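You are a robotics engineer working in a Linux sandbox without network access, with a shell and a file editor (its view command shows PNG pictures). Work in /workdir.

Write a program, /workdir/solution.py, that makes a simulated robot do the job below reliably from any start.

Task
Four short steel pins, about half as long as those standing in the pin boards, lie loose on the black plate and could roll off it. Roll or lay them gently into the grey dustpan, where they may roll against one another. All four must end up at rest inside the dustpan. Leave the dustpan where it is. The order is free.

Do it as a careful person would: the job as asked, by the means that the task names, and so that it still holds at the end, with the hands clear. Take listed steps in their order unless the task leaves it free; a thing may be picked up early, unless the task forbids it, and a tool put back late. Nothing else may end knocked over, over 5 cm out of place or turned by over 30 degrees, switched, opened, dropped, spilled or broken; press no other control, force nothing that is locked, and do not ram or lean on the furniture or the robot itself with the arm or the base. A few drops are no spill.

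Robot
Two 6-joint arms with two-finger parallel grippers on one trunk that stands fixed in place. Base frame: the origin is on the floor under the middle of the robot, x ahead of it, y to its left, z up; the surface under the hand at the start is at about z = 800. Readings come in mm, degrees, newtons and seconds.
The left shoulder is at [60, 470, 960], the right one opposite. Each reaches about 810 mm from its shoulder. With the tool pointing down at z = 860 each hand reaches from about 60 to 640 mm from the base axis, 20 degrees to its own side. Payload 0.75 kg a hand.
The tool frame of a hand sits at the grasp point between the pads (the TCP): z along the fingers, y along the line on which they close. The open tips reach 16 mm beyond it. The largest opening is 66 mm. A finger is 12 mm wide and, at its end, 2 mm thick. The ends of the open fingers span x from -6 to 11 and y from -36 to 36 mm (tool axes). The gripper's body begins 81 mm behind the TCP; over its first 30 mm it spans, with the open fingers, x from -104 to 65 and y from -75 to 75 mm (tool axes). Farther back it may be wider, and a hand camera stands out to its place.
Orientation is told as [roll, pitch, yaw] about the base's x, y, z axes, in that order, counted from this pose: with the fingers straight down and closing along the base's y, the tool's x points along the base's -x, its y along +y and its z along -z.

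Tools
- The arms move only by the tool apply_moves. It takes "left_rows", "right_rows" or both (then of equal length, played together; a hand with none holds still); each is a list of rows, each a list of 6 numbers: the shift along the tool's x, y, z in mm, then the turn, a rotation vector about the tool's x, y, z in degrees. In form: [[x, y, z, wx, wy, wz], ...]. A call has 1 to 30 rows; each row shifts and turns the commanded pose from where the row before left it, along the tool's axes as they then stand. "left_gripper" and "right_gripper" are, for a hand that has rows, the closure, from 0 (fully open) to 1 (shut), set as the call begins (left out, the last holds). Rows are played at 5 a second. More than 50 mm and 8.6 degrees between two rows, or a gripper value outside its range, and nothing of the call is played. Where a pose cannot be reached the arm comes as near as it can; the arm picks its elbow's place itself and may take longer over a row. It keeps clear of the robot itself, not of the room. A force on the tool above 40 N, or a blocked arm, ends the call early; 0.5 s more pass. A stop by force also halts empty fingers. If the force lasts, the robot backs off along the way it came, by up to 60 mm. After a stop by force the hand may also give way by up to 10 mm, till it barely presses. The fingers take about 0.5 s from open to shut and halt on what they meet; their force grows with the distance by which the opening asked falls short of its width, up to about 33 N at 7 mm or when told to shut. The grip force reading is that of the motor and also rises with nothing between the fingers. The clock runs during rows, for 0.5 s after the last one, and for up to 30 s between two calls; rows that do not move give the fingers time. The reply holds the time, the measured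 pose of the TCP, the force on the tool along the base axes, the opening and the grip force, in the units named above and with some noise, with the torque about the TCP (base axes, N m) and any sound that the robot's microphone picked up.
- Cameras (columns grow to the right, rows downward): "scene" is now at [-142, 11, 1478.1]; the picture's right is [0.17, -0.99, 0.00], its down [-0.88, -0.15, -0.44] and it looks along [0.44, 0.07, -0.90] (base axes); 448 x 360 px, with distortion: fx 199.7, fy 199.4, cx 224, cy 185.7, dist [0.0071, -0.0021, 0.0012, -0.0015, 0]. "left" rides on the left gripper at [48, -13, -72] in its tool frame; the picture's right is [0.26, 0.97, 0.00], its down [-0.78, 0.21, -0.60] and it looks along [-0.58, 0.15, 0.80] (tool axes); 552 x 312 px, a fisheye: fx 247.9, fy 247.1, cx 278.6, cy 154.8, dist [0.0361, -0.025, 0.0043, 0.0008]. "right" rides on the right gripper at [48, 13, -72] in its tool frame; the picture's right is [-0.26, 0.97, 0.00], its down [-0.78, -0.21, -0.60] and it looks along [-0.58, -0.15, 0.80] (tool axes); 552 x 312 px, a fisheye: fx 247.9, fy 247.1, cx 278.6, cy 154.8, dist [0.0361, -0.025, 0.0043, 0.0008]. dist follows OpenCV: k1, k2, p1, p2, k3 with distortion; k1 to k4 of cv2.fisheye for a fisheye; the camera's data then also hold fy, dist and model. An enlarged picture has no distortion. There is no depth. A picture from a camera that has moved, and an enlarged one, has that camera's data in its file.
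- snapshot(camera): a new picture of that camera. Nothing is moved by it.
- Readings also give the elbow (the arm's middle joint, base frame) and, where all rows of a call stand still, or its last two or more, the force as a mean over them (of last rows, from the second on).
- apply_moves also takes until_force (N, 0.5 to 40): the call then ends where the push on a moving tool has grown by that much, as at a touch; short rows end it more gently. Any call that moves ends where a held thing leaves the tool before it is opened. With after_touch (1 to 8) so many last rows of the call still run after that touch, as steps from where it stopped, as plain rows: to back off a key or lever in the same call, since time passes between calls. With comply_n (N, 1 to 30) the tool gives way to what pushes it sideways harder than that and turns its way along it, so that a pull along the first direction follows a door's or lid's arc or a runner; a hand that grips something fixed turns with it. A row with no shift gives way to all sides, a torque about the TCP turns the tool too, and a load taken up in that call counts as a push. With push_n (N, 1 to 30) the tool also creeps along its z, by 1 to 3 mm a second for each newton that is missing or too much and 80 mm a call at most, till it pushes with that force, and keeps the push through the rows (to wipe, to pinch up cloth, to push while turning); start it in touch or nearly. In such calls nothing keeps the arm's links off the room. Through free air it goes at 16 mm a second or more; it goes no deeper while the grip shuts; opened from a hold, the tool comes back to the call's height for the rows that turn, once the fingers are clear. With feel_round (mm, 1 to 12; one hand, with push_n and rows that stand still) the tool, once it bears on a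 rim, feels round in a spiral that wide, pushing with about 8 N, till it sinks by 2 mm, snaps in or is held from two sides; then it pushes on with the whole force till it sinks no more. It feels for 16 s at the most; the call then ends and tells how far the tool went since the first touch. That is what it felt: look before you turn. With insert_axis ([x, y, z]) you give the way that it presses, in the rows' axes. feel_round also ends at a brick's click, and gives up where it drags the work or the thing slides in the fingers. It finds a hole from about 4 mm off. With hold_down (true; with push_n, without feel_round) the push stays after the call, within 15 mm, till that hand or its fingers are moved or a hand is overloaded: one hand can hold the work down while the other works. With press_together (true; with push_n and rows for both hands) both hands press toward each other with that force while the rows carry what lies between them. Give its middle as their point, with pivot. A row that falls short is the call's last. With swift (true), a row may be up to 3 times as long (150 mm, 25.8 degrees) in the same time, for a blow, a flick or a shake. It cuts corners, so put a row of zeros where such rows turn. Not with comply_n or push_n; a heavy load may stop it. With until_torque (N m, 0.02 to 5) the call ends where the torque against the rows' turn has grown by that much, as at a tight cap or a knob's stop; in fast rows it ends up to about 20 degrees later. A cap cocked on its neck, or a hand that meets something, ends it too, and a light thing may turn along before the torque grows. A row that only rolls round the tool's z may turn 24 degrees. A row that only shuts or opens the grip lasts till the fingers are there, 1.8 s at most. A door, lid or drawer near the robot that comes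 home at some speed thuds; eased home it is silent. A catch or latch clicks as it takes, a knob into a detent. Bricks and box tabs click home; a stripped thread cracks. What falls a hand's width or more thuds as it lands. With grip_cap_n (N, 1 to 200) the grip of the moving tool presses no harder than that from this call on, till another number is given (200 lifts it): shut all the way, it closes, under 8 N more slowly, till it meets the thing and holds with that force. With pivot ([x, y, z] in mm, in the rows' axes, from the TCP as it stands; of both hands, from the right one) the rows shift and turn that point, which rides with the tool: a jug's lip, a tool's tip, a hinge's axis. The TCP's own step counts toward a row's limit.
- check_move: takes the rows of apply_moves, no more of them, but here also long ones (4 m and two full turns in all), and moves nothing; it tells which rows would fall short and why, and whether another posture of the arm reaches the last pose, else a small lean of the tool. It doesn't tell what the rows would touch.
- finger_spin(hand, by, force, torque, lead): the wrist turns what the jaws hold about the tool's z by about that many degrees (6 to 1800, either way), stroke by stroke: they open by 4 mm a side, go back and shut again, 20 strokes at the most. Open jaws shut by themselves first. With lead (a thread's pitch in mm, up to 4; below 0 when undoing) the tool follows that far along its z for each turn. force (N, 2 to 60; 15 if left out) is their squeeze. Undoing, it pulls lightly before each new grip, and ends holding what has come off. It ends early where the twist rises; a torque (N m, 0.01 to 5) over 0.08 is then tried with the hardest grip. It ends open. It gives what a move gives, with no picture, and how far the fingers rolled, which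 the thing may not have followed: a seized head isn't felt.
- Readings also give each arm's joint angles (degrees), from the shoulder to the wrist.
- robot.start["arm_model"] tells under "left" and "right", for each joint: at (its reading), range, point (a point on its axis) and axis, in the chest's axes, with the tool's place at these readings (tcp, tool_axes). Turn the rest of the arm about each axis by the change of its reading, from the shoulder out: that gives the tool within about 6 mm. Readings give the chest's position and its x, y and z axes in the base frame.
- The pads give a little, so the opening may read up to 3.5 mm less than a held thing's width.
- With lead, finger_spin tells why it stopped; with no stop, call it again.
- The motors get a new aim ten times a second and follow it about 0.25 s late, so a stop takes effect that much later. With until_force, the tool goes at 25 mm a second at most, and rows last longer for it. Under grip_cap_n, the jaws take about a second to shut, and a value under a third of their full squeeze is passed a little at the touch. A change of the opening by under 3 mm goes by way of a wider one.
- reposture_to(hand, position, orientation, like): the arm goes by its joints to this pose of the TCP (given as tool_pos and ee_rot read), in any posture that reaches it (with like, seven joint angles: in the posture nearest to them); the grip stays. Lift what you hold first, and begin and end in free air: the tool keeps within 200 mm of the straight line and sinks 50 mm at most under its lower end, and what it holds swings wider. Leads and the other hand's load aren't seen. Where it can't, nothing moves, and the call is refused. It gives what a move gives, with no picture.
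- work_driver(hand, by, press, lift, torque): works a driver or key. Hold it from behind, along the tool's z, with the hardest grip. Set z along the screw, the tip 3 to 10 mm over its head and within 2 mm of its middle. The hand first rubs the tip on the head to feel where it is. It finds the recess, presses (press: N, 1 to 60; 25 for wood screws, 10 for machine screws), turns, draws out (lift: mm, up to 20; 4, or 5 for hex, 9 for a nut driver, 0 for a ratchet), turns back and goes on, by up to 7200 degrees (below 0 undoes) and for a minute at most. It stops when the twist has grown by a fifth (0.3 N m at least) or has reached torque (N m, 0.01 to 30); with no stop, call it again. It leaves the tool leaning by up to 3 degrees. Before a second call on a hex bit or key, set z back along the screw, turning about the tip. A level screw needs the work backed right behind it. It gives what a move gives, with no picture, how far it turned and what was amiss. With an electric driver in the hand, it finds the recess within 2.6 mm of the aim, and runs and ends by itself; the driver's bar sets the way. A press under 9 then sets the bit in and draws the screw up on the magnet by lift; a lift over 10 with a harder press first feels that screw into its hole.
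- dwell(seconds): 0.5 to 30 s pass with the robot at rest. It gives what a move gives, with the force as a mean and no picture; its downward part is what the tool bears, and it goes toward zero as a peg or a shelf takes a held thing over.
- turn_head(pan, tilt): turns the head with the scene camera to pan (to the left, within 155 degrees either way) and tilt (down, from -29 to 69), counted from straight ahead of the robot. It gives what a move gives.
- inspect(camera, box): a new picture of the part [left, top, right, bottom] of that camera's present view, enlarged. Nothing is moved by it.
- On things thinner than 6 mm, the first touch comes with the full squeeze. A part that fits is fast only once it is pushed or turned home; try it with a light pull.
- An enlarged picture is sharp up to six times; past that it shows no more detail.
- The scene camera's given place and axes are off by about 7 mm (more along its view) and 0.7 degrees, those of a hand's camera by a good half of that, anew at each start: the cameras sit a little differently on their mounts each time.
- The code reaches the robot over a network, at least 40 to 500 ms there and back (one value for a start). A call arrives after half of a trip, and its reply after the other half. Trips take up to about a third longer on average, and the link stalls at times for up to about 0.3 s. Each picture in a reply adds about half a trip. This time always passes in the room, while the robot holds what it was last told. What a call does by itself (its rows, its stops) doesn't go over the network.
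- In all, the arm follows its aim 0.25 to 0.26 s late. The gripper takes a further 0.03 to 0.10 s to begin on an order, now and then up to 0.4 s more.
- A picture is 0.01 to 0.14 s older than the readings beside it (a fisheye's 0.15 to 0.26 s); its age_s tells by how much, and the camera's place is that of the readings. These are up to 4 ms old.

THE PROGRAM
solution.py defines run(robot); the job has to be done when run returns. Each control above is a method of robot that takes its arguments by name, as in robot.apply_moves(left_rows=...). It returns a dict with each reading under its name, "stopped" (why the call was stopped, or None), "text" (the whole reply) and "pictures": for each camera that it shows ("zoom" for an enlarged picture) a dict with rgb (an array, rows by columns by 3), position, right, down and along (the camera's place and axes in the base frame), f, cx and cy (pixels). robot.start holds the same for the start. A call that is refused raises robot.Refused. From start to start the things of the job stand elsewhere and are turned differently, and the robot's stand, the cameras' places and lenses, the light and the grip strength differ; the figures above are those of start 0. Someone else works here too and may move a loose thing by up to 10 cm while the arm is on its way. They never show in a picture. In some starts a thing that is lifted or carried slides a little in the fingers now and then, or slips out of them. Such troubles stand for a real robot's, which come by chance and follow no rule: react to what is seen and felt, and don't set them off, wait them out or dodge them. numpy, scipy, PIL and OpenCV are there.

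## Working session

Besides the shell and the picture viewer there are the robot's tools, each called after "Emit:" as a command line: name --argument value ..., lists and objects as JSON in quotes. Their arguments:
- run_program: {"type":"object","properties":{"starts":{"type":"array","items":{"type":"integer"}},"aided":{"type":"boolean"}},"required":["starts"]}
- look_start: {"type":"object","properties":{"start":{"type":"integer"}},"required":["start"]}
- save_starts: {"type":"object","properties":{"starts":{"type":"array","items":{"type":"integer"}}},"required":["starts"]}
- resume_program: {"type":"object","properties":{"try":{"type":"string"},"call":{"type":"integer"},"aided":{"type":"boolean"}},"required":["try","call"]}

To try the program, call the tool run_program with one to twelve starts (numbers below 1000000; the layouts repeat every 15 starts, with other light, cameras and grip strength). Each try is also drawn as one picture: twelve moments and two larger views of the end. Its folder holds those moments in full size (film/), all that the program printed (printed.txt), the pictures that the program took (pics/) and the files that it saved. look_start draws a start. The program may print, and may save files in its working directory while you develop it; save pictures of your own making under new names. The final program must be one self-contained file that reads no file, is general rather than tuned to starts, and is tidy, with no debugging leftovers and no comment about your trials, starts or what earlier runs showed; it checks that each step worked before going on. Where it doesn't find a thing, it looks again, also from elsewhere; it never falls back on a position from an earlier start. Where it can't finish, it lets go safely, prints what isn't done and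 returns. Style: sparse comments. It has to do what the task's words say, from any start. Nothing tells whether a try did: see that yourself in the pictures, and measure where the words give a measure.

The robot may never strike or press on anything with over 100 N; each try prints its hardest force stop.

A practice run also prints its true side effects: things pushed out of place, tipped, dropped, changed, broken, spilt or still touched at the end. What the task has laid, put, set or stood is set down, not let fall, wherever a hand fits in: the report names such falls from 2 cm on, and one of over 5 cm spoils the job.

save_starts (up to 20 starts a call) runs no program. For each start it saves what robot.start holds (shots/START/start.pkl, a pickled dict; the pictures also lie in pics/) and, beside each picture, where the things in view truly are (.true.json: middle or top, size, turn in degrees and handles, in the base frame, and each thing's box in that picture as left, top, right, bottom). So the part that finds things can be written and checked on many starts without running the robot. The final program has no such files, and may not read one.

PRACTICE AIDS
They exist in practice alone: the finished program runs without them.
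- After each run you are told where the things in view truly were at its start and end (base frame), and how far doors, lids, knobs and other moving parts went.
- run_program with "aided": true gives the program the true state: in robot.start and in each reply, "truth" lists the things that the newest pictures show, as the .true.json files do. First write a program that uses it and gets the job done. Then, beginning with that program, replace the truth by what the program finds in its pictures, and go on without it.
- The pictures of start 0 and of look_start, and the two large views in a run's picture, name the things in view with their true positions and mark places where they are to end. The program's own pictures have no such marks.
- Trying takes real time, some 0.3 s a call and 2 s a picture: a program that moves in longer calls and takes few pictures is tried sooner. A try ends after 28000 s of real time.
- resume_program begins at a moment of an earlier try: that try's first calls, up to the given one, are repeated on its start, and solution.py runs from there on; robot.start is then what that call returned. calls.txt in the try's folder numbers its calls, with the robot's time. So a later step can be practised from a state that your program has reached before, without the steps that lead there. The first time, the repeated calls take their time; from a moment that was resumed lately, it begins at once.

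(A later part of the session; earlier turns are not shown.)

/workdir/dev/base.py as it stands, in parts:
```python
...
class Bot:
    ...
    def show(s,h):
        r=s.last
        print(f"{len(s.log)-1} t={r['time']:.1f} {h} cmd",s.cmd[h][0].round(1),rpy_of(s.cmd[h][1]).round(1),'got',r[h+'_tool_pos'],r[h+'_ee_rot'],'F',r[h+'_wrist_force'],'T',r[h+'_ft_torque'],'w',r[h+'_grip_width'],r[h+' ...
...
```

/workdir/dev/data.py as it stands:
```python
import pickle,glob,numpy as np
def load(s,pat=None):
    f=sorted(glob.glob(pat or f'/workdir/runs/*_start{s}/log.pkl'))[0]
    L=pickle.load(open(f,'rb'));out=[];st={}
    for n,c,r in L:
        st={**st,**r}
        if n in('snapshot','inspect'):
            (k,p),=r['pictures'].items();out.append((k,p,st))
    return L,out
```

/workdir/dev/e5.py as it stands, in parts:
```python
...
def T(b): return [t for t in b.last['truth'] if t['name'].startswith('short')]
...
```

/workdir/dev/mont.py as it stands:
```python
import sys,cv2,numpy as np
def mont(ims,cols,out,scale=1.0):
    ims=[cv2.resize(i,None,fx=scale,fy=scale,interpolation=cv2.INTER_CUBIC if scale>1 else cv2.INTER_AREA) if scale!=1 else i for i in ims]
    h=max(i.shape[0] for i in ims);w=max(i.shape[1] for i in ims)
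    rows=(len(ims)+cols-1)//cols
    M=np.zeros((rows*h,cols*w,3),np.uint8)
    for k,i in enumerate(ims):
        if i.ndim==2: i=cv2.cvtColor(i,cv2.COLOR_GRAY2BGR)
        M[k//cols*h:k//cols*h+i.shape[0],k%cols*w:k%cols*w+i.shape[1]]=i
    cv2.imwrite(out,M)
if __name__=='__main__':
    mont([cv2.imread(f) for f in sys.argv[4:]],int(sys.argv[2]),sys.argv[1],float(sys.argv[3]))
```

View /workdir/dev/m1.png

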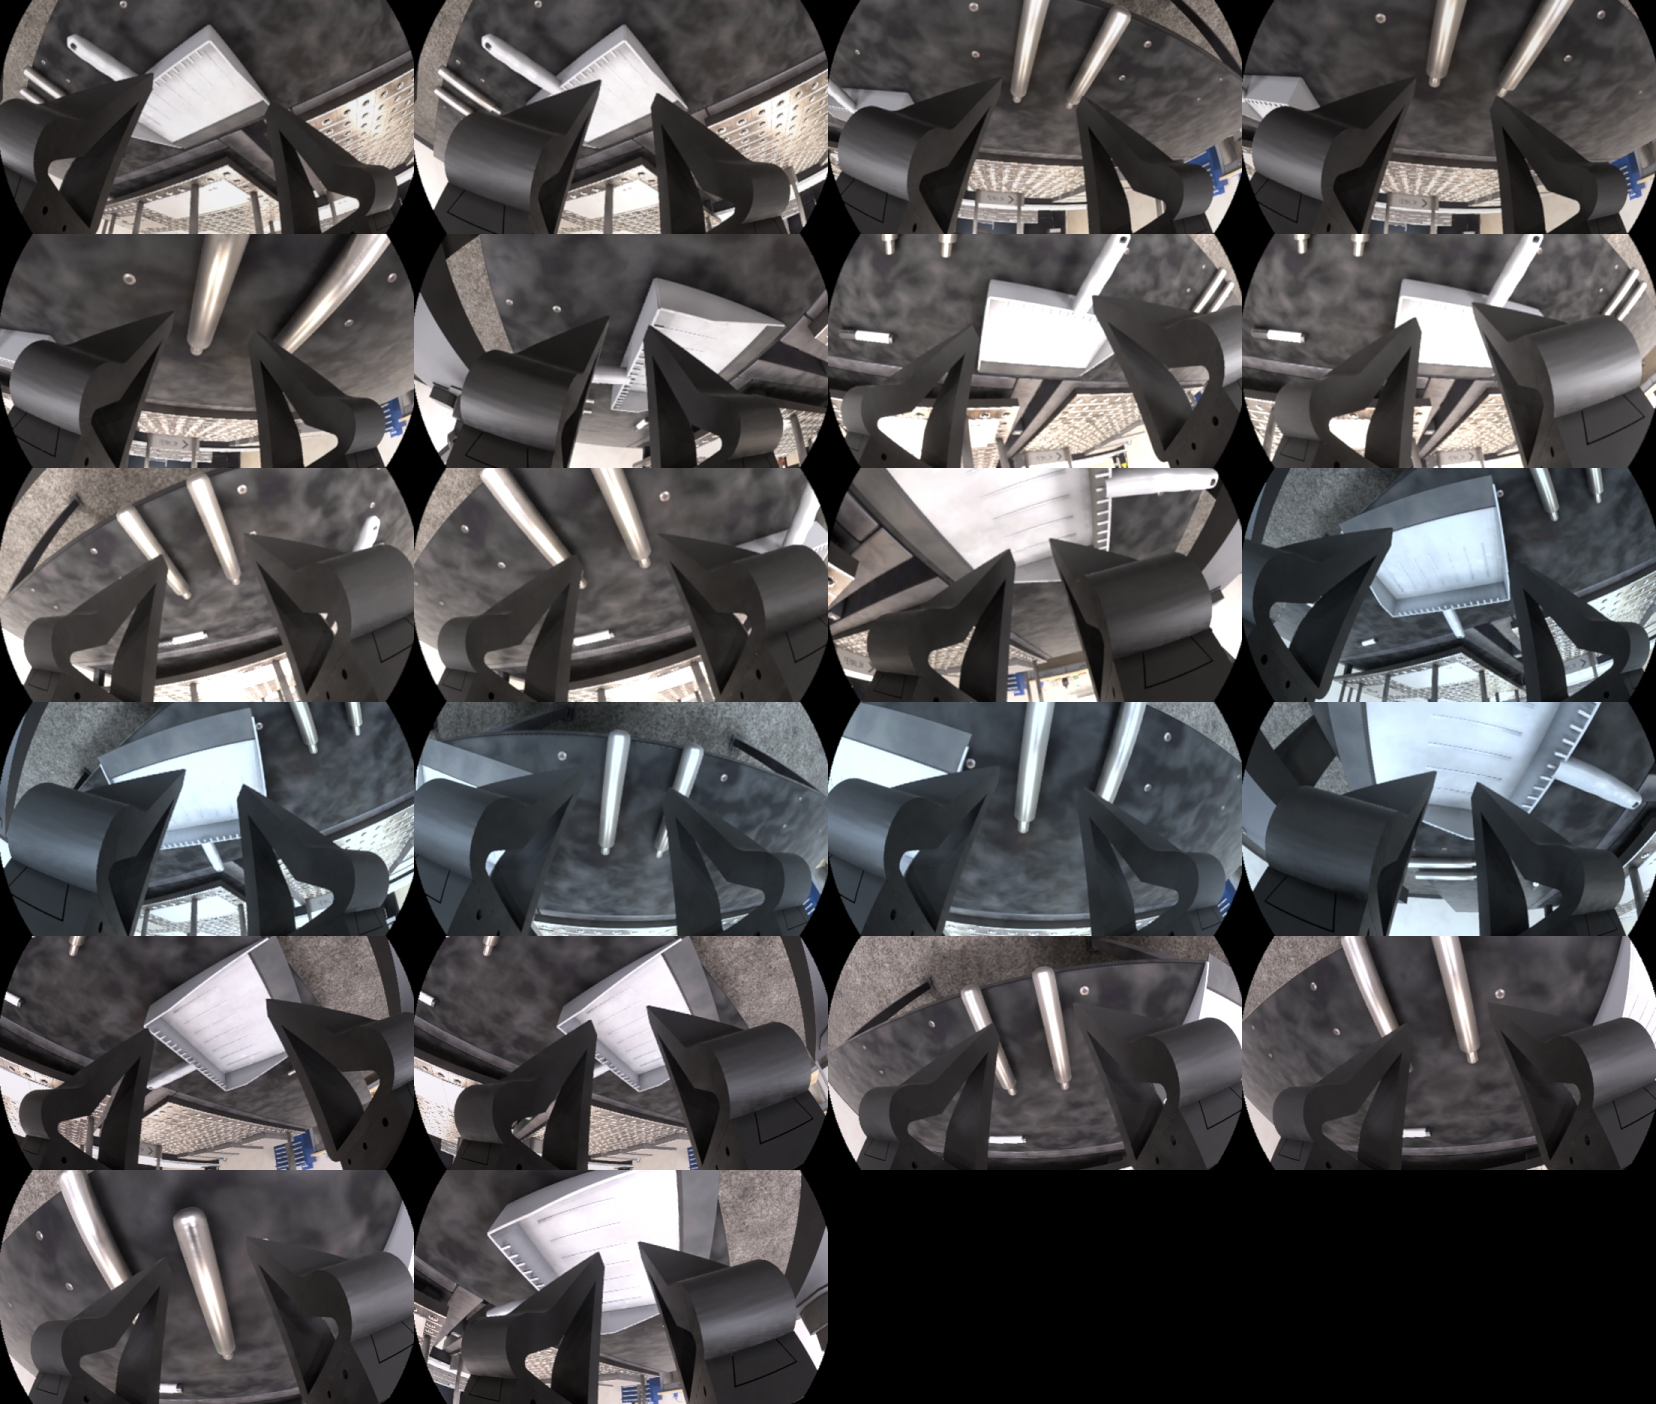

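```bash
mkdir -p /workdir/src; cd /workdir/src; cat > 10_head.py <<'E'
"""Lay the four loose steel pins crosswise into the dustpan.

Lengths are in mm, angles in degrees. A thing on the plate has the pose (x, y, yaw). The
dustpan's frame has its origin in the middle of its floor, u toward the lip and v across.
"""
import itertools
from collections import namedtuple

import cv2
import numpy as np
from scipy.optimize import least_squares
from scipy.spatial.transform import Rotation

PLATE_Z = 800.0
PIN_COUNT = 4
PIN_R = 11.0
PIN_BUTT, PIN_SHOULDER, PIN_TIP = -78.0, 73.0, 91.0  # along the pin from its centre of mass
PAN_BACK, PAN_KNEE, PAN_RIDGE, PAN_NOSE, PAN_LIP = -82.0, -30.0, 88.0, 122.0, 133.5
PAN_HALF, PAN_WALL, PAN_FLOOR = 122.5, 46.0, 3.5
HANDLE = np.array([[-76.0, 0, 42], [-200, 0, 52]])
HANDLE_R = 12.0
FULL_OPENING = 66.0
TIP_Z = 16.0
SIDE = {"left": 1, "right": -1}
UP = np.array([0.0, 0, 1])
DOWN_POSE = np.diag([-1.0, 1, -1])


def turn(vector):
    return cv2.Rodrigues(np.radians(np.asarray(vector, float)))[0]


def turn_vector(matrix):
    return Rotation.from_matrix(matrix).as_rotvec(degrees=True)


def unit(v):
    return v / np.linalg.norm(v, axis=-1, keepdims=True)


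def heading(yaw):
    return np.array([np.cos(np.radians(yaw)), np.sin(np.radians(yaw)), 0])


def wrap(angle, period=360):
    return (angle + period / 2) % period - period / 2


def to_base(pose, points):
    return np.asarray(points, float) @ turn([0, 0, pose[2]]).T + [pose[0], pose[1], PLATE_Z]


def to_local(pose, points):
    return (np.asarray(points, float) - [pose[0], pose[1], PLATE_Z]) @ turn([0, 0, pose[2]])


def line(a, b, step):
    """Points about a step apart between a and b."""
    a, b = np.asarray(a, float), np.asarray(b, float)
    n = max(1, round(np.linalg.norm(b - a) / step))
    return a + np.outer((np.arange(n) + 0.5) / n, b - a)


def segment_distance(points, a, b):
    t = np.clip((points - a) @ (b - a) / ((b - a) @ (b - a)), 0, 1)
    return np.linalg.norm(points - a - t[..., None] * (b - a), axis=-1)


E
cat > 20_view.py <<'E'
class View:
    """A picture with its camera; `free` marks the pixels that show the room."""

    def __init__(self, picture):
        self.position = np.array(picture["position"], float)
        self.axes = np.array([picture[k] for k in ("right", "down", "along")], float).T
        self.focal = np.array([picture["f"], picture.get("fy", picture["f"])])
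        self.centre = np.array([picture["cx"], picture["cy"]])
        self.fisheye = picture["dist"][:4] if picture.get("model") == "fisheye" else None
        grey = cv2.GaussianBlur(np.asarray(picture["rgb"], np.float32).mean(axis=2), (0, 0), 0.8)
        self.level = np.log(grey + 12)
        self.free = np.ones(grey.shape, np.uint8)
        if self.fisheye is not None:
            rim = cv2.morphologyEx((grey < 3).astype(np.uint8), cv2.MORPH_OPEN, np.ones((5, 5)))
            self.free = 1 - cv2.dilate(rim, np.ones((9, 9)))

    def pixels(self, local):
        """Where points given in the camera's axes show."""
        if self.fisheye is None:
            return local[..., :2] / np.maximum(local[..., 2:], 1e-3) * self.focal + self.centre
        radius = np.maximum(np.hypot(local[..., 0], local[..., 1]), 1e-6)
        angle = np.minimum(np.arctan2(radius, local[..., 2]), 1.6)
        bent = angle * np.polyval([*self.fisheye[::-1], 1], angle ** 2)
        return local[..., :2] * (bent / radius)[..., None] * self.focal + self.centre

    def project(self, points):
        return self.pixels((points - self.position) @ self.axes)

    def sample(self, pixels):
        """Log brightness at these pixels, NaN where the room is not seen."""
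        flat = np.clip(pixels, -1e4, 1e4).reshape(-1, 2).astype(np.float32)
        n = len(flat)
        grid = np.resize(flat, (n // 1000 + 1, 1000, 2))
        level = cv2.remap(self.level, grid, None, cv2.INTER_LINEAR, borderMode=cv2.BORDER_REPLICATE)
        level[cv2.remap(self.free, grid, None, cv2.INTER_NEAREST) == 0] = np.nan
        return level.ravel()[:n].reshape(pixels.shape[:-1])

    def at(self, points):
        return self.sample(self.project(points))

    def hide(self, points, margin):
        """Mask the outline of a convex body."""
        hull = cv2.convexHull(np.clip(self.project(points), -2e3, 2e3).astype(np.int32))
        cv2.fillConvexPoly(self.free, hull, 0)
        cv2.polylines(self.free, [hull], True, 0, 2 * margin)


def mean_seen(values, axis=-1, least=1):
    seen = np.isfinite(values)
    count = seen.sum(axis=axis)
    return np.where(count >= least, np.where(seen, values, 0).sum(axis=axis) / np.maximum(count, 1), np.nan)


def find_steps(view, pixels, normals, reach):
    """How far along its normal each pixel's bright-to-dark step lies, and how strong it is."""
    shifts = np.arange(-reach - 1.5, reach + 2, 0.5)
    profile = view.sample(pixels[:, None] + shifts[:, None] * normals[:, None])
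    step = np.nan_to_num(profile[:, :-4] - profile[:, 4:], nan=0)
    shifts = shifts[2:-2]
    best = 1 + np.argmax((step * np.exp(-0.5 * (shifts / reach) ** 2))[:, 1:-1], axis=1)
    before, peak, after = (step[np.arange(len(step)), best + k] for k in (-1, 0, 1))
    fine = np.clip((before - after) / np.minimum(2 * (before - 2 * peak + after), -1e-6), -1, 1)
    return shifts[best] + 0.5 * fine, np.where(np.isfinite(profile[:, profile.shape[1] // 2]), peak, np.nan)


def fit_outline(view, outline, place, guess, spread, reaches, least_step=0.12):
    """Fit parameters so that a model's outline lies on the picture's edges.

    outline(x) gives model points and their dark-side neighbours, place(x, points) their pixels.
    Returns the parameters, the share of visible points that found an edge, and their count.
    """
    x = np.array(guess, float)
    share, count = 0.0, 0
    for reach in reaches:
        points, beside = outline(x)
        pixels = place(x, points)
        normals = unit(place(x, beside) - pixels + 1e-9)
        shift, strength = find_steps(view, pixels, normals, reach)
        good = np.nan_to_num(strength) > least_step
        if good.sum() < 8:
            return x, 0.0, 0
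        target = (pixels + shift[:, None] * normals)[good]
        weight = np.minimum(strength[good] / 0.3, 1)

        def misses(p):
            return ((place(p, points[good]) - target) * normals[good]).sum(axis=1)

        for _ in range(3):
            miss = misses(x)
            slope = np.stack([(misses(x + 0.01 * d) - miss) / 0.01 for d in np.eye(len(x))], axis=1)
            w = weight / (1 + (miss / (0.3 * reach)) ** 2) / 3
            prior = 1 / np.square(spread)
            x -= np.linalg.solve(slope.T * w @ slope + np.diag(prior), slope.T * w @ miss + prior * (x - guess))
        count = int((np.abs(misses(x)) < 1.5).sum())
        share = count / np.isfinite(strength).sum()
    return x, share, count


E
cat > 30_pan.py <<'E'
def side_wall(v):
    return [(PAN_BACK, v, 0), (PAN_BACK, v, PAN_WALL), (PAN_KNEE, v, PAN_WALL), (PAN_NOSE, v, 3), (PAN_NOSE, v, 0)]


def across_pan(u0, z0, u1, z1):
    return [(u0, -PAN_HALF, z0), (u0, PAN_HALF, z0), (u1, PAN_HALF, z1), (u1, -PAN_HALF, z1)]


# Faces with their shade: 2 is the bright plastic, 1 the rubber lip, 0 the plate around them.
PAN_FACES = [(np.array(face, float), shade) for face, shade in [
    (side_wall(PAN_HALF), 2), (side_wall(-PAN_HALF), 2), (across_pan(PAN_BACK, 0, PAN_BACK, PAN_WALL), 2),
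    (across_pan(PAN_BACK, PAN_FLOOR, PAN_RIDGE, 5), 2), (across_pan(PAN_RIDGE, 5, PAN_LIP, 0.5), 1)]]


def pan_shade(eye, points):
    """The shade seen along the rays from eye through points (dustpan frame); -1 on the handle."""
    rays = unit(points - eye)
    depth = np.full(rays.shape[:-1], np.inf)
    shades = np.zeros(rays.shape[:-1], int)
    for face, shade in PAN_FACES:
        sides = np.roll(face, -1, axis=0) - face
        normal = np.cross(sides[0], sides[1])
        distance = (face[0] - eye) @ normal / (rays @ normal + 1e-9)
        inward = np.cross(normal, sides)
        hits = eye + distance[..., None] * rays
        inside = (hits @ inward.T >= (face * inward).sum(axis=1)).all(axis=-1) & (distance > 0) & (distance < depth)
        depth[inside], shades[inside] = distance[inside], shade
    spine = line(*HANDLE, 8) - eye
    shades[((spine ** 2).sum(axis=1) - (rays @ spine.T) ** 2).min(axis=-1) < (HANDLE_R + 3) ** 2] = -1
    return shades


def pan_outline(eye):
    """Points on the dustpan's bright-to-dark edges as seen from eye, and their dark neighbours."""
    edges = [(face[i - 1], face[i]) for face, _ in PAN_FACES[:2] for i in (1, 2, 3, 0)]
    edges += [PAN_FACES[2][0][:2], PAN_FACES[2][0][2:], PAN_FACES[4][0][:2], PAN_FACES[4][0][2:]]
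    runs = [line(a, b, 5) for a, b in edges]
    points = np.vstack(runs)
    aside = np.vstack([unit(np.cross(run - eye, b - a)) for run, (a, b) in zip(runs, edges)])
    one, other = pan_shade(eye, points + 1.5 * aside), pan_shade(eye, points - 1.5 * aside)
    keep = (one != other) & (one >= 0) & (other >= 0)
    return points[keep], (points + np.sign(other - one)[:, None] * aside)[keep]


def slide_outline(view, pixels, normals, reach, twists):
    """The picture shift and twist (about the outline's middle) that best lays it on edges."""
    step = max(2, reach / 14)
    grid = np.arange(-reach, reach + 0.1, step)
    shifts = np.stack(np.meshgrid(grid, grid), axis=-1).reshape(-1, 1, 2)
    middle = pixels.mean(axis=0)
    best = (-np.inf, pixels)
    for twist in twists:
        spin = turn([0, 0, twist])[:2, :2].T
        moved, out = (pixels - middle) @ spin + middle + shifts, 1.3 * step * normals @ spin
        score = np.nansum(np.tanh(2 * (view.sample(moved - out) - view.sample(moved + out))), axis=1)
        if score.max() > best[0]:
            best = (score.max(), moved[score.argmax()])
    return best[1]


def fit_pan(view, pose, spread, reach, twists, pivot=None):
    """Fit the dustpan's pose and, about pivot, a rise and tilt of the camera.

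    Returns [x, y, yaw, rise, tilt x, tilt y], the share of matched edge points and their count.
    """
    pivot = view.position if pivot is None else pivot

    def local_eye(x):
        return to_local(x, turn([x[4], x[5], 0]) @ (view.position - pivot) + pivot + x[3] * UP)

    def place(x, points):
        return view.project((to_base(x, points) - pivot - x[3] * UP) @ turn([x[4], x[5], 0]) + pivot)

    guess = np.array([*pose, 0, 0, 0], float)
    points, beside = (p[::2] for p in pan_outline(local_eye(guess)))
    pixels = place(guess, points)
    near = (np.abs(pixels - view.centre) < view.centre + reach).all(axis=1)
    if near.sum() < 10:
        return guess, 0.0, 0
    points, pixels, normals = points[near], pixels[near], unit(place(guess, beside[near]) - pixels[near])
    slid = slide_outline(view, pixels, normals, reach, twists)
    start = least_squares(lambda x: np.r_[(place(x, points) - slid).ravel() / 15, (x - guess) / spread], guess).x
    return fit_outline(view, lambda x: pan_outline(local_eye(x)), place, guess, spread, (10, 7, 5, 3, 2), start=start)


E
sed -i 's/def fit_outline(view, outline, place, guess, spread, reaches, least_step=0.12):/def fit_outline(view, outline, place, guess, spread, reaches, start=None, least_step=0.12):/; s/    x = np.array(guess, float)\n    share/XX/' 20_view.py
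python3 - <<'E'
s=open('/workdir/src/20_view.py').read()
s=s.replace("    x = np.array(guess, float)\n    share","    x = np.array(guess if start is None else start, float)\n    share")
open('/workdir/src/20_view.py','w').write(s)
E
cat > 40_hand.py <<'E'
# Cross sections of a finger: z, its x range, and its inner and outer face beyond the opening.
FINGER = np.array([[16, -1.6, 8.4, 0, 1.5], [-37, -22, 17.5, 4, 25], [-51, -28, 28, 5, 26], [-76, -21, 21, 5, 26]])


def finger_corners(opening, side, sections=FINGER):
    return np.array([(x, side * (opening / 2 + y), s[0]) for s in sections for x in s[1:3] for y in s[3:5]])


def finger_sections(zs):
    return np.array([[np.interp(-z, -FINGER[:, 0], column) for column in FINGER.T] for z in zs])


def finger_outline(eye, opening):
    """Points on the silhouette of both fingertips as seen from eye, and their inner neighbours."""
    points, beside = [], []
    for side in (1, -1):
        corners = finger_corners(opening, side, finger_sections([TIP_Z, -20]))
        ahead = unit(corners.mean(axis=0) - eye)
        flat = ((corners - eye) / ((corners - eye) @ ahead)[:, None])[:, :2]
        ring = cv2.convexHull(flat.astype(np.float32), returnPoints=False).ravel()
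        for a, b in zip(corners[ring], corners[np.roll(ring, 1)]):
            if max(a[2], b[2]) > 0:
                run = line(a, b, 1.0)
                aside = unit(np.cross(a - eye, b - eye))
                points.append(run)
                beside.append(run + aside * np.sign((corners.mean(axis=0) - a) @ aside))
    return np.vstack(points), np.vstack(beside)


E
cd ..; cat > dev/lib.py <<'E'
import glob,sys
sys.path.insert(0,'/workdir/dev')
exec(''.join(open(f).read() for f in sorted(glob.glob('/workdir/src/*.py'))))
from mont import mont
from data import *
import time
np.set_printoptions(suppress=True,linewidth=200,precision=1)
def rot_of(rpy): return Rotation.from_euler('xyz',rpy,degrees=True).as_matrix()@DOWN_POSE
def bgr(p): return np.ascontiguousarray(p['rgb'][:,:,::-1])
def dots(im,px,col,S=1):
    for u in px:
        if np.abs(u).max()<3000: cv2.circle(im,tuple(int(round((a+.5)*S-.5)) for a in u),1 if S>1 else 0,col,-1)
def mount_of(start,h):
    m=start['arm_model'][h];R=Rotation.from_matrix(np.array(m['tool_axes']).T).as_matrix();v=View(start['pictures'][h])
    return R.T@(v.position-start[h+'_tool_pos']),R.T@v.axes
E
cat > dev/a6.py <<'E'
exec(open('dev/lib.py').read())
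ims=[];OFF={}
for s in range(15,30):
    L,o=load(s)
    for h in SIDE:
        k,p,st=[x for x in o if x[0]==h][1]
        mp,mR=mount_of(L[0][2],h);w=st[h+'_grip_width'];v=View(p)
        place=lambda x,P:v.pixels((P-mp-x)@mR)
        pts,bes=finger_outline(mp,w);px=place(np.zeros(3),pts);nr=unit(place(np.zeros(3),bes)-px)
        slid=slide_outline(v,px,nr,24,[0])
        x0=least_squares(lambda x:np.r_[(place(x,pts)-slid).ravel()/15,x/3],np.zeros(3)).x
        x,sh,n=fit_outline(v,lambda x:finger_outline(mp+x,w),place,np.zeros(3),np.full(3,3.),(8,5,3,2),start=x0,least_step=0.2)
        print(s,h,w,x,round(sh,2),n,end=' | ');OFF[s,h]=x
        im=cv2.resize(bgr(p)[50:210,180:380],None,fx=2,fy=2,interpolation=cv2.INTER_CUBIC);dots(im,place(x,pts)[::2]-[180,50],(0,0,255),2)
        if s<21: ims.append(im)
    print()
print(mp,np.mean([v*[1,SIDE[k[1]],1] for k,v in OFF.items()],axis=0),np.std(list(OFF.values()),axis=0))
pickle.dump(OFF,open('dev/off.pkl','wb'))
mont(ims,4,'dev/m1.png')
E
python3 dev/a6.py
```

```text
15 left 30.0 [ 5.1 -2.2  0.7] 0.71 130 | 15 right 30.1 [-1.  -1.6  6.2] 0.73 133 | 
16 left 30.4 [1.  2.3 4.1] 0.82 150 | 16 right 29.8 [-1.   1.2  1.2] 0.85 153 | 
17 left 30.0 [ 1.4 -2.2  5. ] 0.86 156 | 17 right 30.0 [-4.5  0.3  2.3] 0.71 129 | 
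18 left 30.0 [-0.3 -2.8  3.6] 0.73 133 | 18 right 29.9 [0.7 1.  2.6] 0.79 143 | 
19 left 29.8 [1.2 0.3 1.1] 0.76 136 | 19 right 29.8 [ 0.7 -3.6  8.1] 0.71 128 | 
20 left 30.2 [-4.   2.5  3.5] 0.66 121 | 20 right 30.1 [-4.3 -3.8  4.6] 0.64 117 | 
21 left 30.0 [-5.2  0.9  4.6] 0.76 139 | 21 right 30.0 [-2.5  0.3  0.8] 0.79 143 | 
22 left 30.1 [ 0.9  2.  -1.1] 0.81 148 | 22 right 29.8 [2.5 4.6 3.4] 0.7 126 | 
23 left 30.0 [-6.8  4.6  2.4] 0.73 132 | 23 right 30.2 [-4.8 -2.9  5.1] 0.71 129 | 
24 left 30.0 [-1.8  2.3  8.1] 0.71 129 | 24 right 29.7 [0.6 2.  1.8] 0.82 149 | 
25 left 30.3 [-4.3  3.3  6.2] 0.73 131 | 25 right 29.8 [-0.   1.1  0.6] 0.82 148 | 
26 left 29.9 [-4.8  0.7  6.6] 0.68 124 | 26 right 30.1 [ 0.3 -0.4 -6.6] 0.81 147 | 
27 left 30.0 [-0.1  0.6  2.6] 0.75 137 | 27 right 29.8 [ 0.3  2.2 -0.6] 0.74 134 | 
28 left 29.9 [1.2 1.2 6.3] 0.78 142 | 28 right 29.9 [-0.6 -2.6 -0.4] 0.88 160 | 
29 left 30.2 [-4.   2.3  5.6] 0.74 134 | 29 right 30.0 [0.5 4.6 0.3] 0.75 137 | 
[ 47.9  12.7 -71.8] [-1.1  0.4  3. ] [2.7 2.4 3.1]
```

View /workdir/dev/m1.png

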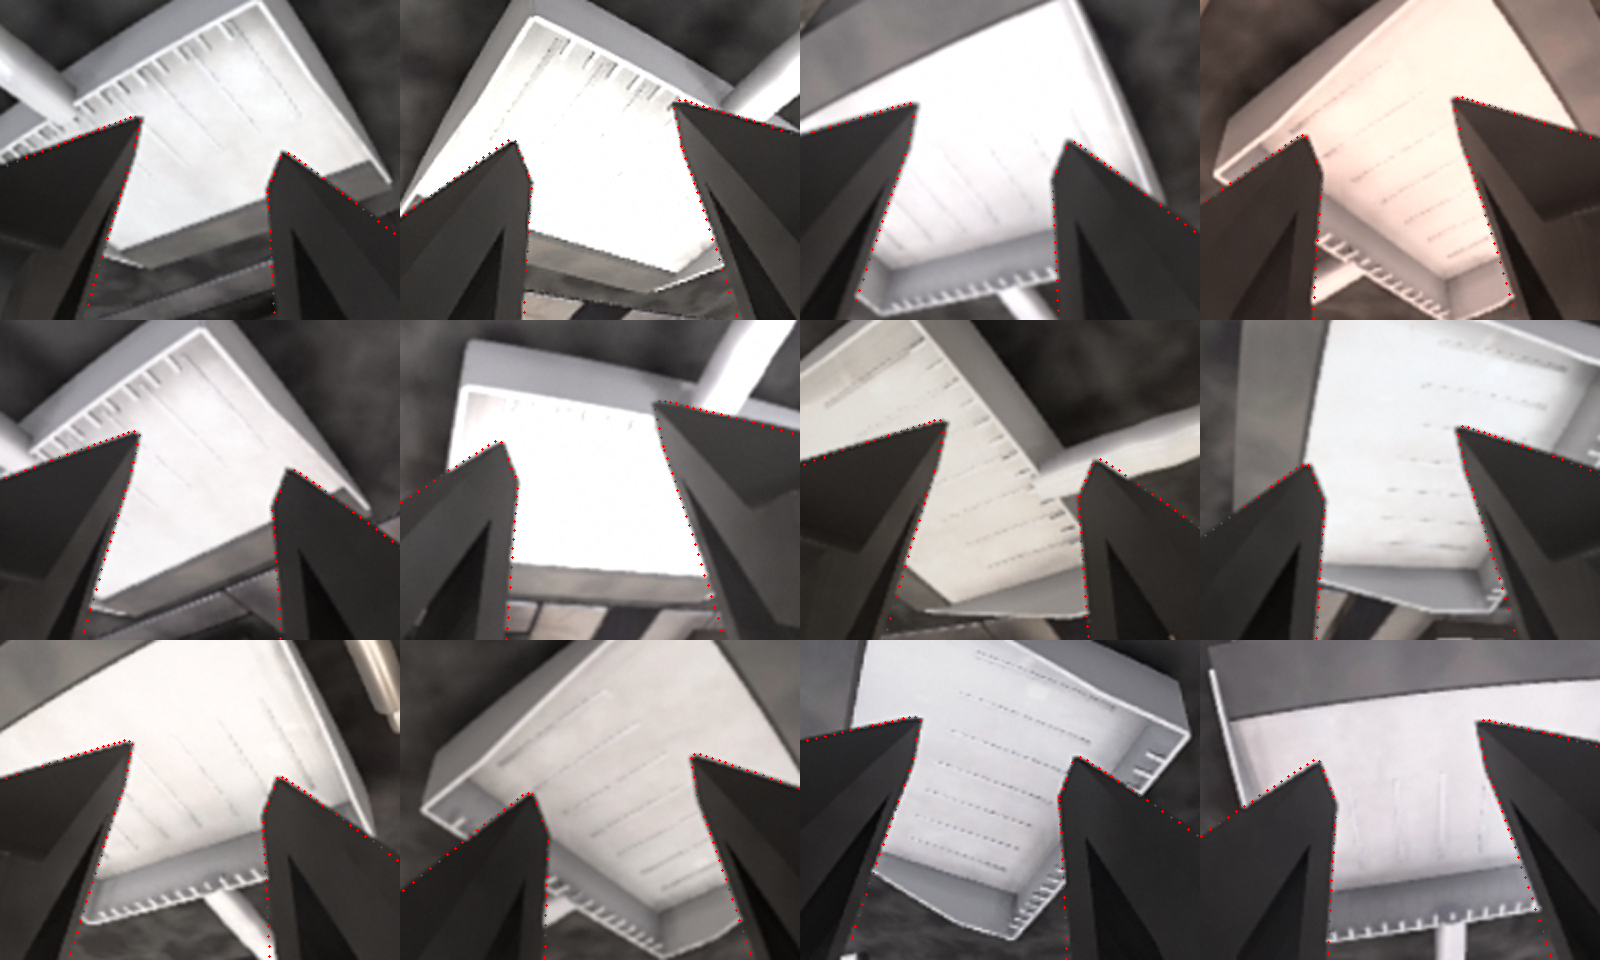

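```bash
cd /workdir; python3 - <<'E'
s=open('/workdir/src/20_view.py').read()
old=s[s.index("    step = np.nan_to_num(profile[:, :-4]"):s.index("def fit_outline")]
new='''    ratio = np.nan_to_num(profile[:, :-4] - profile[:, 4:], nan=0)
    step = np.nan_to_num(np.exp(profile[:, :-4]) - np.exp(profile[:, 4:]), nan=0)
    shifts, rows = shifts[2:-2], np.arange(len(step))
    best = 1 + np.argmax((np.minimum(step, 200 * ratio) * np.exp(-0.5 * (shifts / reach) ** 2))[:, 1:-1], axis=1)
    before, peak, after = (step[rows, best + k] for k in (-1, 0, 1))
    fine = np.clip((before - after) / np.minimum(2 * (before - 2 * peak + after), -1e-6), -1, 1)
    seen = np.isfinite(profile[:, profile.shape[1] // 2])
    return shifts[best] + 0.5 * fine, np.where(seen, ratio[rows, best], np.nan)


'''
open('/workdir/src/20_view.py','w').write(s.replace(old,new))
E
cat > dev/a7.py <<'E'
exec(open('dev/lib.py').read())
np.set_printoptions(precision=2)
OFF=pickle.load(open('dev/off.pkl','rb'));D={}
for s in range(15,30):
    L,o=load(s)
    for h in SIDE:
        xs=[x for x in o if x[0]==h];D[s,h]=(mount_of(L[0][2],h),[(View(p),st[h+'_grip_width']) for k,p,st in (xs[0],xs[1],xs[-1])])
keys=list(D);F0=FINGER.copy()
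def setf(f): FINGER[0,1:]=F0[0,1:]+f[:4];FINGER[1,1:]=F0[1,1:]+f[4:8]
z=np.r_[np.zeros(8),np.ravel([OFF[k] for k in keys])]
for it in range(3):
    obs=[];setf(z[:8])
    for i,k in enumerate(keys):
        (mp,mR),vs=D[k];x=z[8+3*i:11+3*i]
        for v,w in vs:
            P,B=finger_outline(mp+x,w);px=v.pixels((P-mp-x)@mR);n=unit(v.pixels((B-mp-x)@mR)-px)
            sh,st=find_steps(v,px,n,3);g=np.nan_to_num(st)>0.35
            if g.sum()<5: continue
            P=P[g];a=(16-P[:,2])/53;S=finger_sections(P[:,2]);sd=np.sign(P[:,1])
            bx=(P[:,0]-S[:,1])/(S[:,2]-S[:,1]);by=(np.abs(P[:,1])-w/2-S[:,3])/(S[:,4]-S[:,3])
            obs.append((i,v,w,mp,mR,P[:,2],a[:,None],bx,by,sd,(px+sh[:,None]*n)[g],n[g]))
    def res(z):
        setf(z[:8]);out=[z[8:]/2.5*3,z[:8]]
        for i,v,w,mp,mR,zz,a,bx,by,sd,t,n in obs:
            S=FINGER[0]*(1-a)+FINGER[1]*a
            P=np.c_[S[:,1]+bx*(S[:,2]-S[:,1]),sd*(w/2+S[:,3]+by*(S[:,4]-S[:,3])),zz]
            out.append(((v.pixels((P-mp-z[8+3*i:11+3*i])@mR)-t)*n).sum(1))
        return np.concatenate(out)
    r=least_squares(res,z,loss='soft_l1',f_scale=0.7,max_nfev=8);z=r.x;setf(z[:8])
    print(FINGER[:2],np.median(np.abs(r.fun)),z[8:].reshape(-1,3).mean(0),z[8:].reshape(-1,3).std(0))
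OFF={k:z[8+3*i:11+3*i] for i,k in enumerate(keys)};pickle.dump(OFF,open('dev/off2.pkl','wb'))
E
python3 dev/a7.py
cat > dev/a8.py <<'E'
exec(open('dev/lib.py').read())
OFF=pickle.load(open('dev/off2.pkl','rb'));ims=[]
for s in range(15,30):
    L,o=load(s);P=[t for t in L[0][2]['truth'] if 'top' in t][0];pose=[*P['top'][:2],P['yaw']]
    v=View(o[3][1]);x,sh,n=fit_pan(v,pose,np.array([30,30,10,.1,.1,.1]),30,[0]);print(s,'scene',x[:3]-pose,round(sh,2),n)
    for h in SIDE:
        xs=[x for x in o if x[0]==h];mp,mR=mount_of(L[0][2],h);out=''
        for k,p,st in (xs[0],xs[1],xs[-1]):
            v=View(p);R=v.axes@mR.T;t=v.position-R@mp;v.position=v.position+R@OFF[s,h]
            for sd in(1,-1): v.hide(finger_corners(st[h+'_grip_width'],sd,FINGER[:3])@R.T+t,4)
            x,sh,n=fit_pan(v,pose,np.array([10,10,5,6,4,4]),45,[-5,0,5],pivot=t)
            # true tool pose error
            Rz=turn([0,0,pose[2]-x[2]]);dR=Rz@turn([x[4],x[5],0]);tt=Rz@(t+x[3]*UP-[x[0],x[1],0])+[pose[0],pose[1],0]
            out+=f' | dp{tt-t} dr{turn_vector(dR)} {sh:.2f} {n}'
            if s in(15,18,20):
                im=bgr(p);im[v.free==0]//=2
                pts,_=pan_outline(to_local(x,turn([x[4],x[5],0])@(v.position-t)+t+x[3]*UP));dots(im,v.project((to_base(x,pts)-t-x[3]*UP)@turn([x[4],x[5],0])+t),(0,0,255));ims.append(im)
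        print('  ',h[0],out)
mont(ims[:12],3,'dev/m1.png')
E
time python3 dev/a8.py
```

```text
[[ 16.    -2.29   7.59  -0.03   1.71]
 [-37.   -22.09  17.79   5.49  25.65]] 0.21945065869264502 [-0.69  0.64  0.62] [2.91 2.46 3.73]
[[ 16.    -2.29   7.68  -0.05   1.64]
 [-37.   -22.77  17.86   5.87  25.61]] 0.24070125117917807 [-0.63  0.65  0.61] [2.92 2.46 3.79]
[[ 16.    -2.29   7.7   -0.06   1.63]
 [-37.   -22.97  17.87   5.99  25.64]] 0.25518181351694674 [-0.62  0.65  0.62] [2.92 2.46 3.79]
15 scene [0.2 4.1 0.3] 1.0 257
   l  | dp[-3.1 -5.5 -1.4] dr[ 0.1 -2.1 -0.3] 0.96 179 | dp[-2.1 -4.   1.7] dr[-0.1 -1.5 -0.5] 0.95 157 | dp[ 0.8  0.8 -0.8] dr[-0.2 -1.4 -0.6] 0.86 140
   r  | dp[  0.2 -21.    2.2] dr[3.  3.2 2.2] 0.94 163 | dp[-2.  -0.5 -0.8] dr[1.3 2.2 0.9] 0.99 130 | dp[ 2.2 -3.7  3.2] dr[2.3 2.2 1.5] 0.99 95
16 scene [-9.8 -6.1  0.1] 0.99 280
   l  | dp[4.5 5.8 1.9] dr[ 0.5  3.4 -3.3] 0.91 153 | dp[2.6 3.  3.8] dr[ 1.5  3.1 -2.6] 0.82 127 | dp[1.  6.3 1.7] dr[-1.   1.6 -3.9] 0.78 65
   r  | dp[ 3.4 -8.2 -3.8] dr[-1.6  1.5  2. ] 0.95 144 | dp[ 2.7 -5.8 -1.2] dr[-2.4  1.4  2. ] 0.95 139 | dp[-0.7 -8.1 -4.5] dr[-1.6  1.2  2.3] 0.99 78
17 scene [ 0.  -2.8  0.1] 0.83 240
   l  | dp[ 1.7  3.  -2.9] dr[ 4.7 -1.6 -0.6] 0.97 177 | dp[ 3.6  5.3 -0.1] dr[ 4.2 -0.9 -1. ] 0.95 135 | dp[ 1.5  3.9 -5.7] dr[ 4.6 -1.1 -2.3] 0.93 146
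   r  | dp[-0.5 -2.5 -1.3] dr[ 2.9  4.1 -3.3] 0.99 193 | dp[-0.8 -1.3 -1.1] dr[ 2.7  4.1 -2.9] 1.00 117 | dp[ 3.5 -6.9  5.2] dr[ 3.4  4.1 -1.5] 1.00 88
18 scene [10.2  9.8  0.5] 0.95 237
   l  | dp[ 2.   7.1 -3.1] dr[-1.7  3.9  2.7] 0.99 177 | dp[ 1.7  6.7 -3.8] dr[-1.6  3.7  2.6] 0.95 130 | dp[2.1 5.1 0.7] dr[0.3 0.9 5.7] 0.86 96
   r  | dp[-2.5  2.   0.6] dr[ 2.5  1.6 -3.4] 0.96 193 | dp[-3.2  2.6  0.6] dr[ 2.4  1.4 -3.5] 0.95 148 | dp[-2.3 -1.2 -1.3] dr[ 3.1  1.5 -3.3] 0.95 109
19 scene [ 5.2 -1.3 -0. ] 0.93 255
   l  | dp[1.4 0.5 1.6] dr[-1.6  0.4  0.2] 0.86 147 | dp[ 1.4 -0.8  3.9] dr[-0.9  0.7  0.6] 0.82 140 | dp[-1.5 -1.4 -0.4] dr[-0.7 -1.4  1.1] 0.79 67
   r  | dp[ 4.9 -1.7 -2.7] dr[-1.6  0.3  1.6] 0.82 141 | dp[ 5.6 -2.  -1.9] dr[-1.5  0.5  1.6] 0.85 144 | dp[ 3.1 -2.  -3.5] dr[-1.5  0.4  1.4] 0.68 74
20 scene [ 7.5 -2.3 -0.4] 0.79 190
   l  | dp[-2.7 -0.9  2.1] dr[-3.7  2.  -0.1] 0.93 187 | dp[-2.5 -1.4  2.1] dr[-3.7  2.  -0.2] 0.91 137 | dp[-2.6  1.5  3.6] dr[-3.6  1.5 -0. ] 0.97 72
   r  | dp[-0.1 -3.4  2. ] dr[ 0.9  4.7 -2.2] 0.96 188 | dp[-0.7 -1.7  2.9] dr[ 0.6  4.5 -2.3] 0.96 149 | dp[-1.3 -7.1  6. ] dr[ 1.5  3.5 -0.4] 0.81 60
21 scene [-18.5  11.8   0.6] 0.97 235
   l  | dp[5.  1.2 0.2] dr[ 4.2 -0.4 -5.5] 0.99 166 | dp[ 4.4  0.8 -1. ] dr[ 4.  -0.7 -5.8] 0.99 140 | dp[-0.9  3.5 -6.3] dr[ 2.4 -2.  -5.2] 0.91 60
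   r  | dp[ 4.7 -3.4 -4.2] dr[-2.2 -0.4  1.3] 0.94 147 | dp[ 4.2 -1.6 -2.6] dr[-2.8 -0.5  1.4] 0.93 131 | dp[ 1.8 -2.1 -5.4] dr[-2.5 -0.2  1.2] 0.92 94
22 scene [3.  6.6 0.6] 0.95 274
   l  | dp[-2.  -4.3  1.3] dr[-1.1 -1.   1. ] 0.96 188 | dp[-2.  -4.2  1. ] dr[-1.1 -1.   1. ] 0.95 155 | dp[-3.9 -1.9 -0.3] dr[-1.6 -0.6  0.5] 1.00 83
   r  | dp[ 0.4 -3.3 -0.1] dr[ 3.   3.2 -2.2] 0.95 190 | dp[ 0.  -2.8 -1.4] dr[ 2.9  3.  -2.2] 0.92 135 | dp[-7.9 -0.6  2.4] dr[ 1.5  2.1 -2.8] 0.97 132
23 scene [-3.6 10.1  0.5] 0.91 221
   l  | dp[ 1.6 -1.3 -3.5] dr[ 2.6 -2.9 -3.1] 0.94 172 | dp[3.2 0.6 0.3] dr[ 2.1 -2.1 -3.8] 1.00 119 | dp[ 6.8  6.6 -2.8] dr[ 2.3 -1.4 -3. ] 0.96 91
   r  | dp[ 2.9 -2.2 -4. ] dr[-2.2 -0.9  2.2] 0.91 182 | dp[ 3.  -2.2 -3.5] dr[-2.1 -0.8  2.3] 0.88 138 | dp[ 1.5 -5.9 -4.7] dr[-1.6 -0.8  2.4] 0.87 97
24 scene [  6.5 -11.9   0. ] 0.96 269
   l  | dp[2.7 6.3 3.5] dr[-0.8  4.9 -1.2] 0.99 182 | dp[0.6 2.6 4.4] dr[ 0.1  4.2 -1. ] 0.98 170 | dp[1.8 7.6 5.4] dr[-2.9  2.7 -2.3] 0.93 76
   r  | dp[-1.5 -1.1  0.1] dr[ 3.   2.2 -1.1] 0.94 153 | dp[-2.5  0.1  1.4] dr[ 2.5  2.  -1.2] 0.93 151 | dp[-0.4 -3.3  3. ] dr[ 3.1  2.  -1.3] 0.99 107
25 scene [ 2.1 10.1  0.2] 0.96 230
   l  | dp[ 0.9  1.8 -0.4] dr[-0.3  0.2 -1. ] 0.95 191 | dp[ 1.6  0.8 -1.8] dr[-0.5  0.1 -1.4] 0.93 124 | dp[-3.2  0.2 -0.6] dr[ 0.3 -0.1 -0.9] 1.00 97
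   r  | dp[2.  1.  2.6] dr[-2.1  0.   1.4] 0.99 190 | dp[ 2.7 -0.   1.8] dr[-1.4  0.   1.6] 0.99 174 | dp[ 0.2 -0.8 -0.4] dr[-1.4 -0.3  1.2] 0.99 82
26 scene [-0.9 -3.5 -0. ] 0.98 234
   l  | dp[ 1.8  0.5 -0.1] dr[-1.9  1.   2.4] 0.94 185 | dp[ 1.5 -0.3 -0.9] dr[-1.8  0.7  2.3] 0.94 125 | dp[-6.9 -2.1 -0.6] dr[-1.5 -0.4  2.4] 0.98 96
   r  | dp[ 0.6  3.3 -1.2] dr[-2.3 -0.8 -1.8] 0.98 178 | dp[ 1.2  2.9 -0.9] dr[-2.1 -0.7 -1.8] 0.97 149 | dp[ 1.2  2.3 -1.2] dr[-1.2 -1.3 -1.6] 0.99 95
27 scene [ 6.8 -4.8 -0.1] 0.96 235
   l  | dp[-0.1 -0.7 -1.7] dr[0.3 0.1 2. ] 0.96 206 | dp[-0.6 -1.5 -2.8] dr[ 0.4 -0.1  2.2] 0.94 171 | dp[ 1.8 -0.3 -0.5] dr[0.2 0.9 2.1] 0.99 108
   r  | dp[-3.1 -0.6  0.6] dr[ 3.   1.7 -2.9] 0.99 200 | dp[-3.7  0.5  3.4] dr[ 2.6  1.9 -3. ] 0.98 120 | dp[ 1.8 -2.8  5.3] dr[ 2.8  2.  -2.6] 1.00 99
28 scene [-11.3 -16.2   0.3] 0.6 146
   l  | dp[-0.9  0.2  1.3] dr[-3.7  2.3  0.7] 0.74 132 | dp[-1.  -0.2  1.1] dr[-3.8  2.4  0.9] 0.73 129 | dp[-0.7 -1.   5.2] dr[-3.9  1.6  1.5] 0.80 81
   r  | dp[-3.3 -2.5 -1.6] dr[ 2.2  3.8 -2.3] 0.93 148 | dp[-4.4 -0.9  0.9] dr[ 1.3  3.5 -2.4] 0.94 139 | dp[ 1.1 -5.   1.8] dr[ 2.3  3.7 -2.7] 0.83 67
29 scene [9.7 3.4 1.6] 0.78 201
   l  | dp[-1.8 -5.8  0.1] dr[-0.1 -2.4 -0.9] 0.99 176 | dp[-2.  -6.   1.6] dr[-0.1 -2.3 -0.9] 0.99 135 | dp[1.1 1.3 1.3] dr[-0.3 -1.6 -0.6] 1.00 92
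   r  | dp[ 1.1  1.7 -3.3] dr[-3.1 -1.7  1.8] 0.98 172 | dp[2.4 0.2 0.4] dr[-2.7 -1.1  2.1] 0.94 140 | dp[ 1.1  0.8 -5.6] dr[-3.2 -1.1  2. ] 0.99 117
real	0m5.530s
user	0m5.477s
sys	0m0.275s
```

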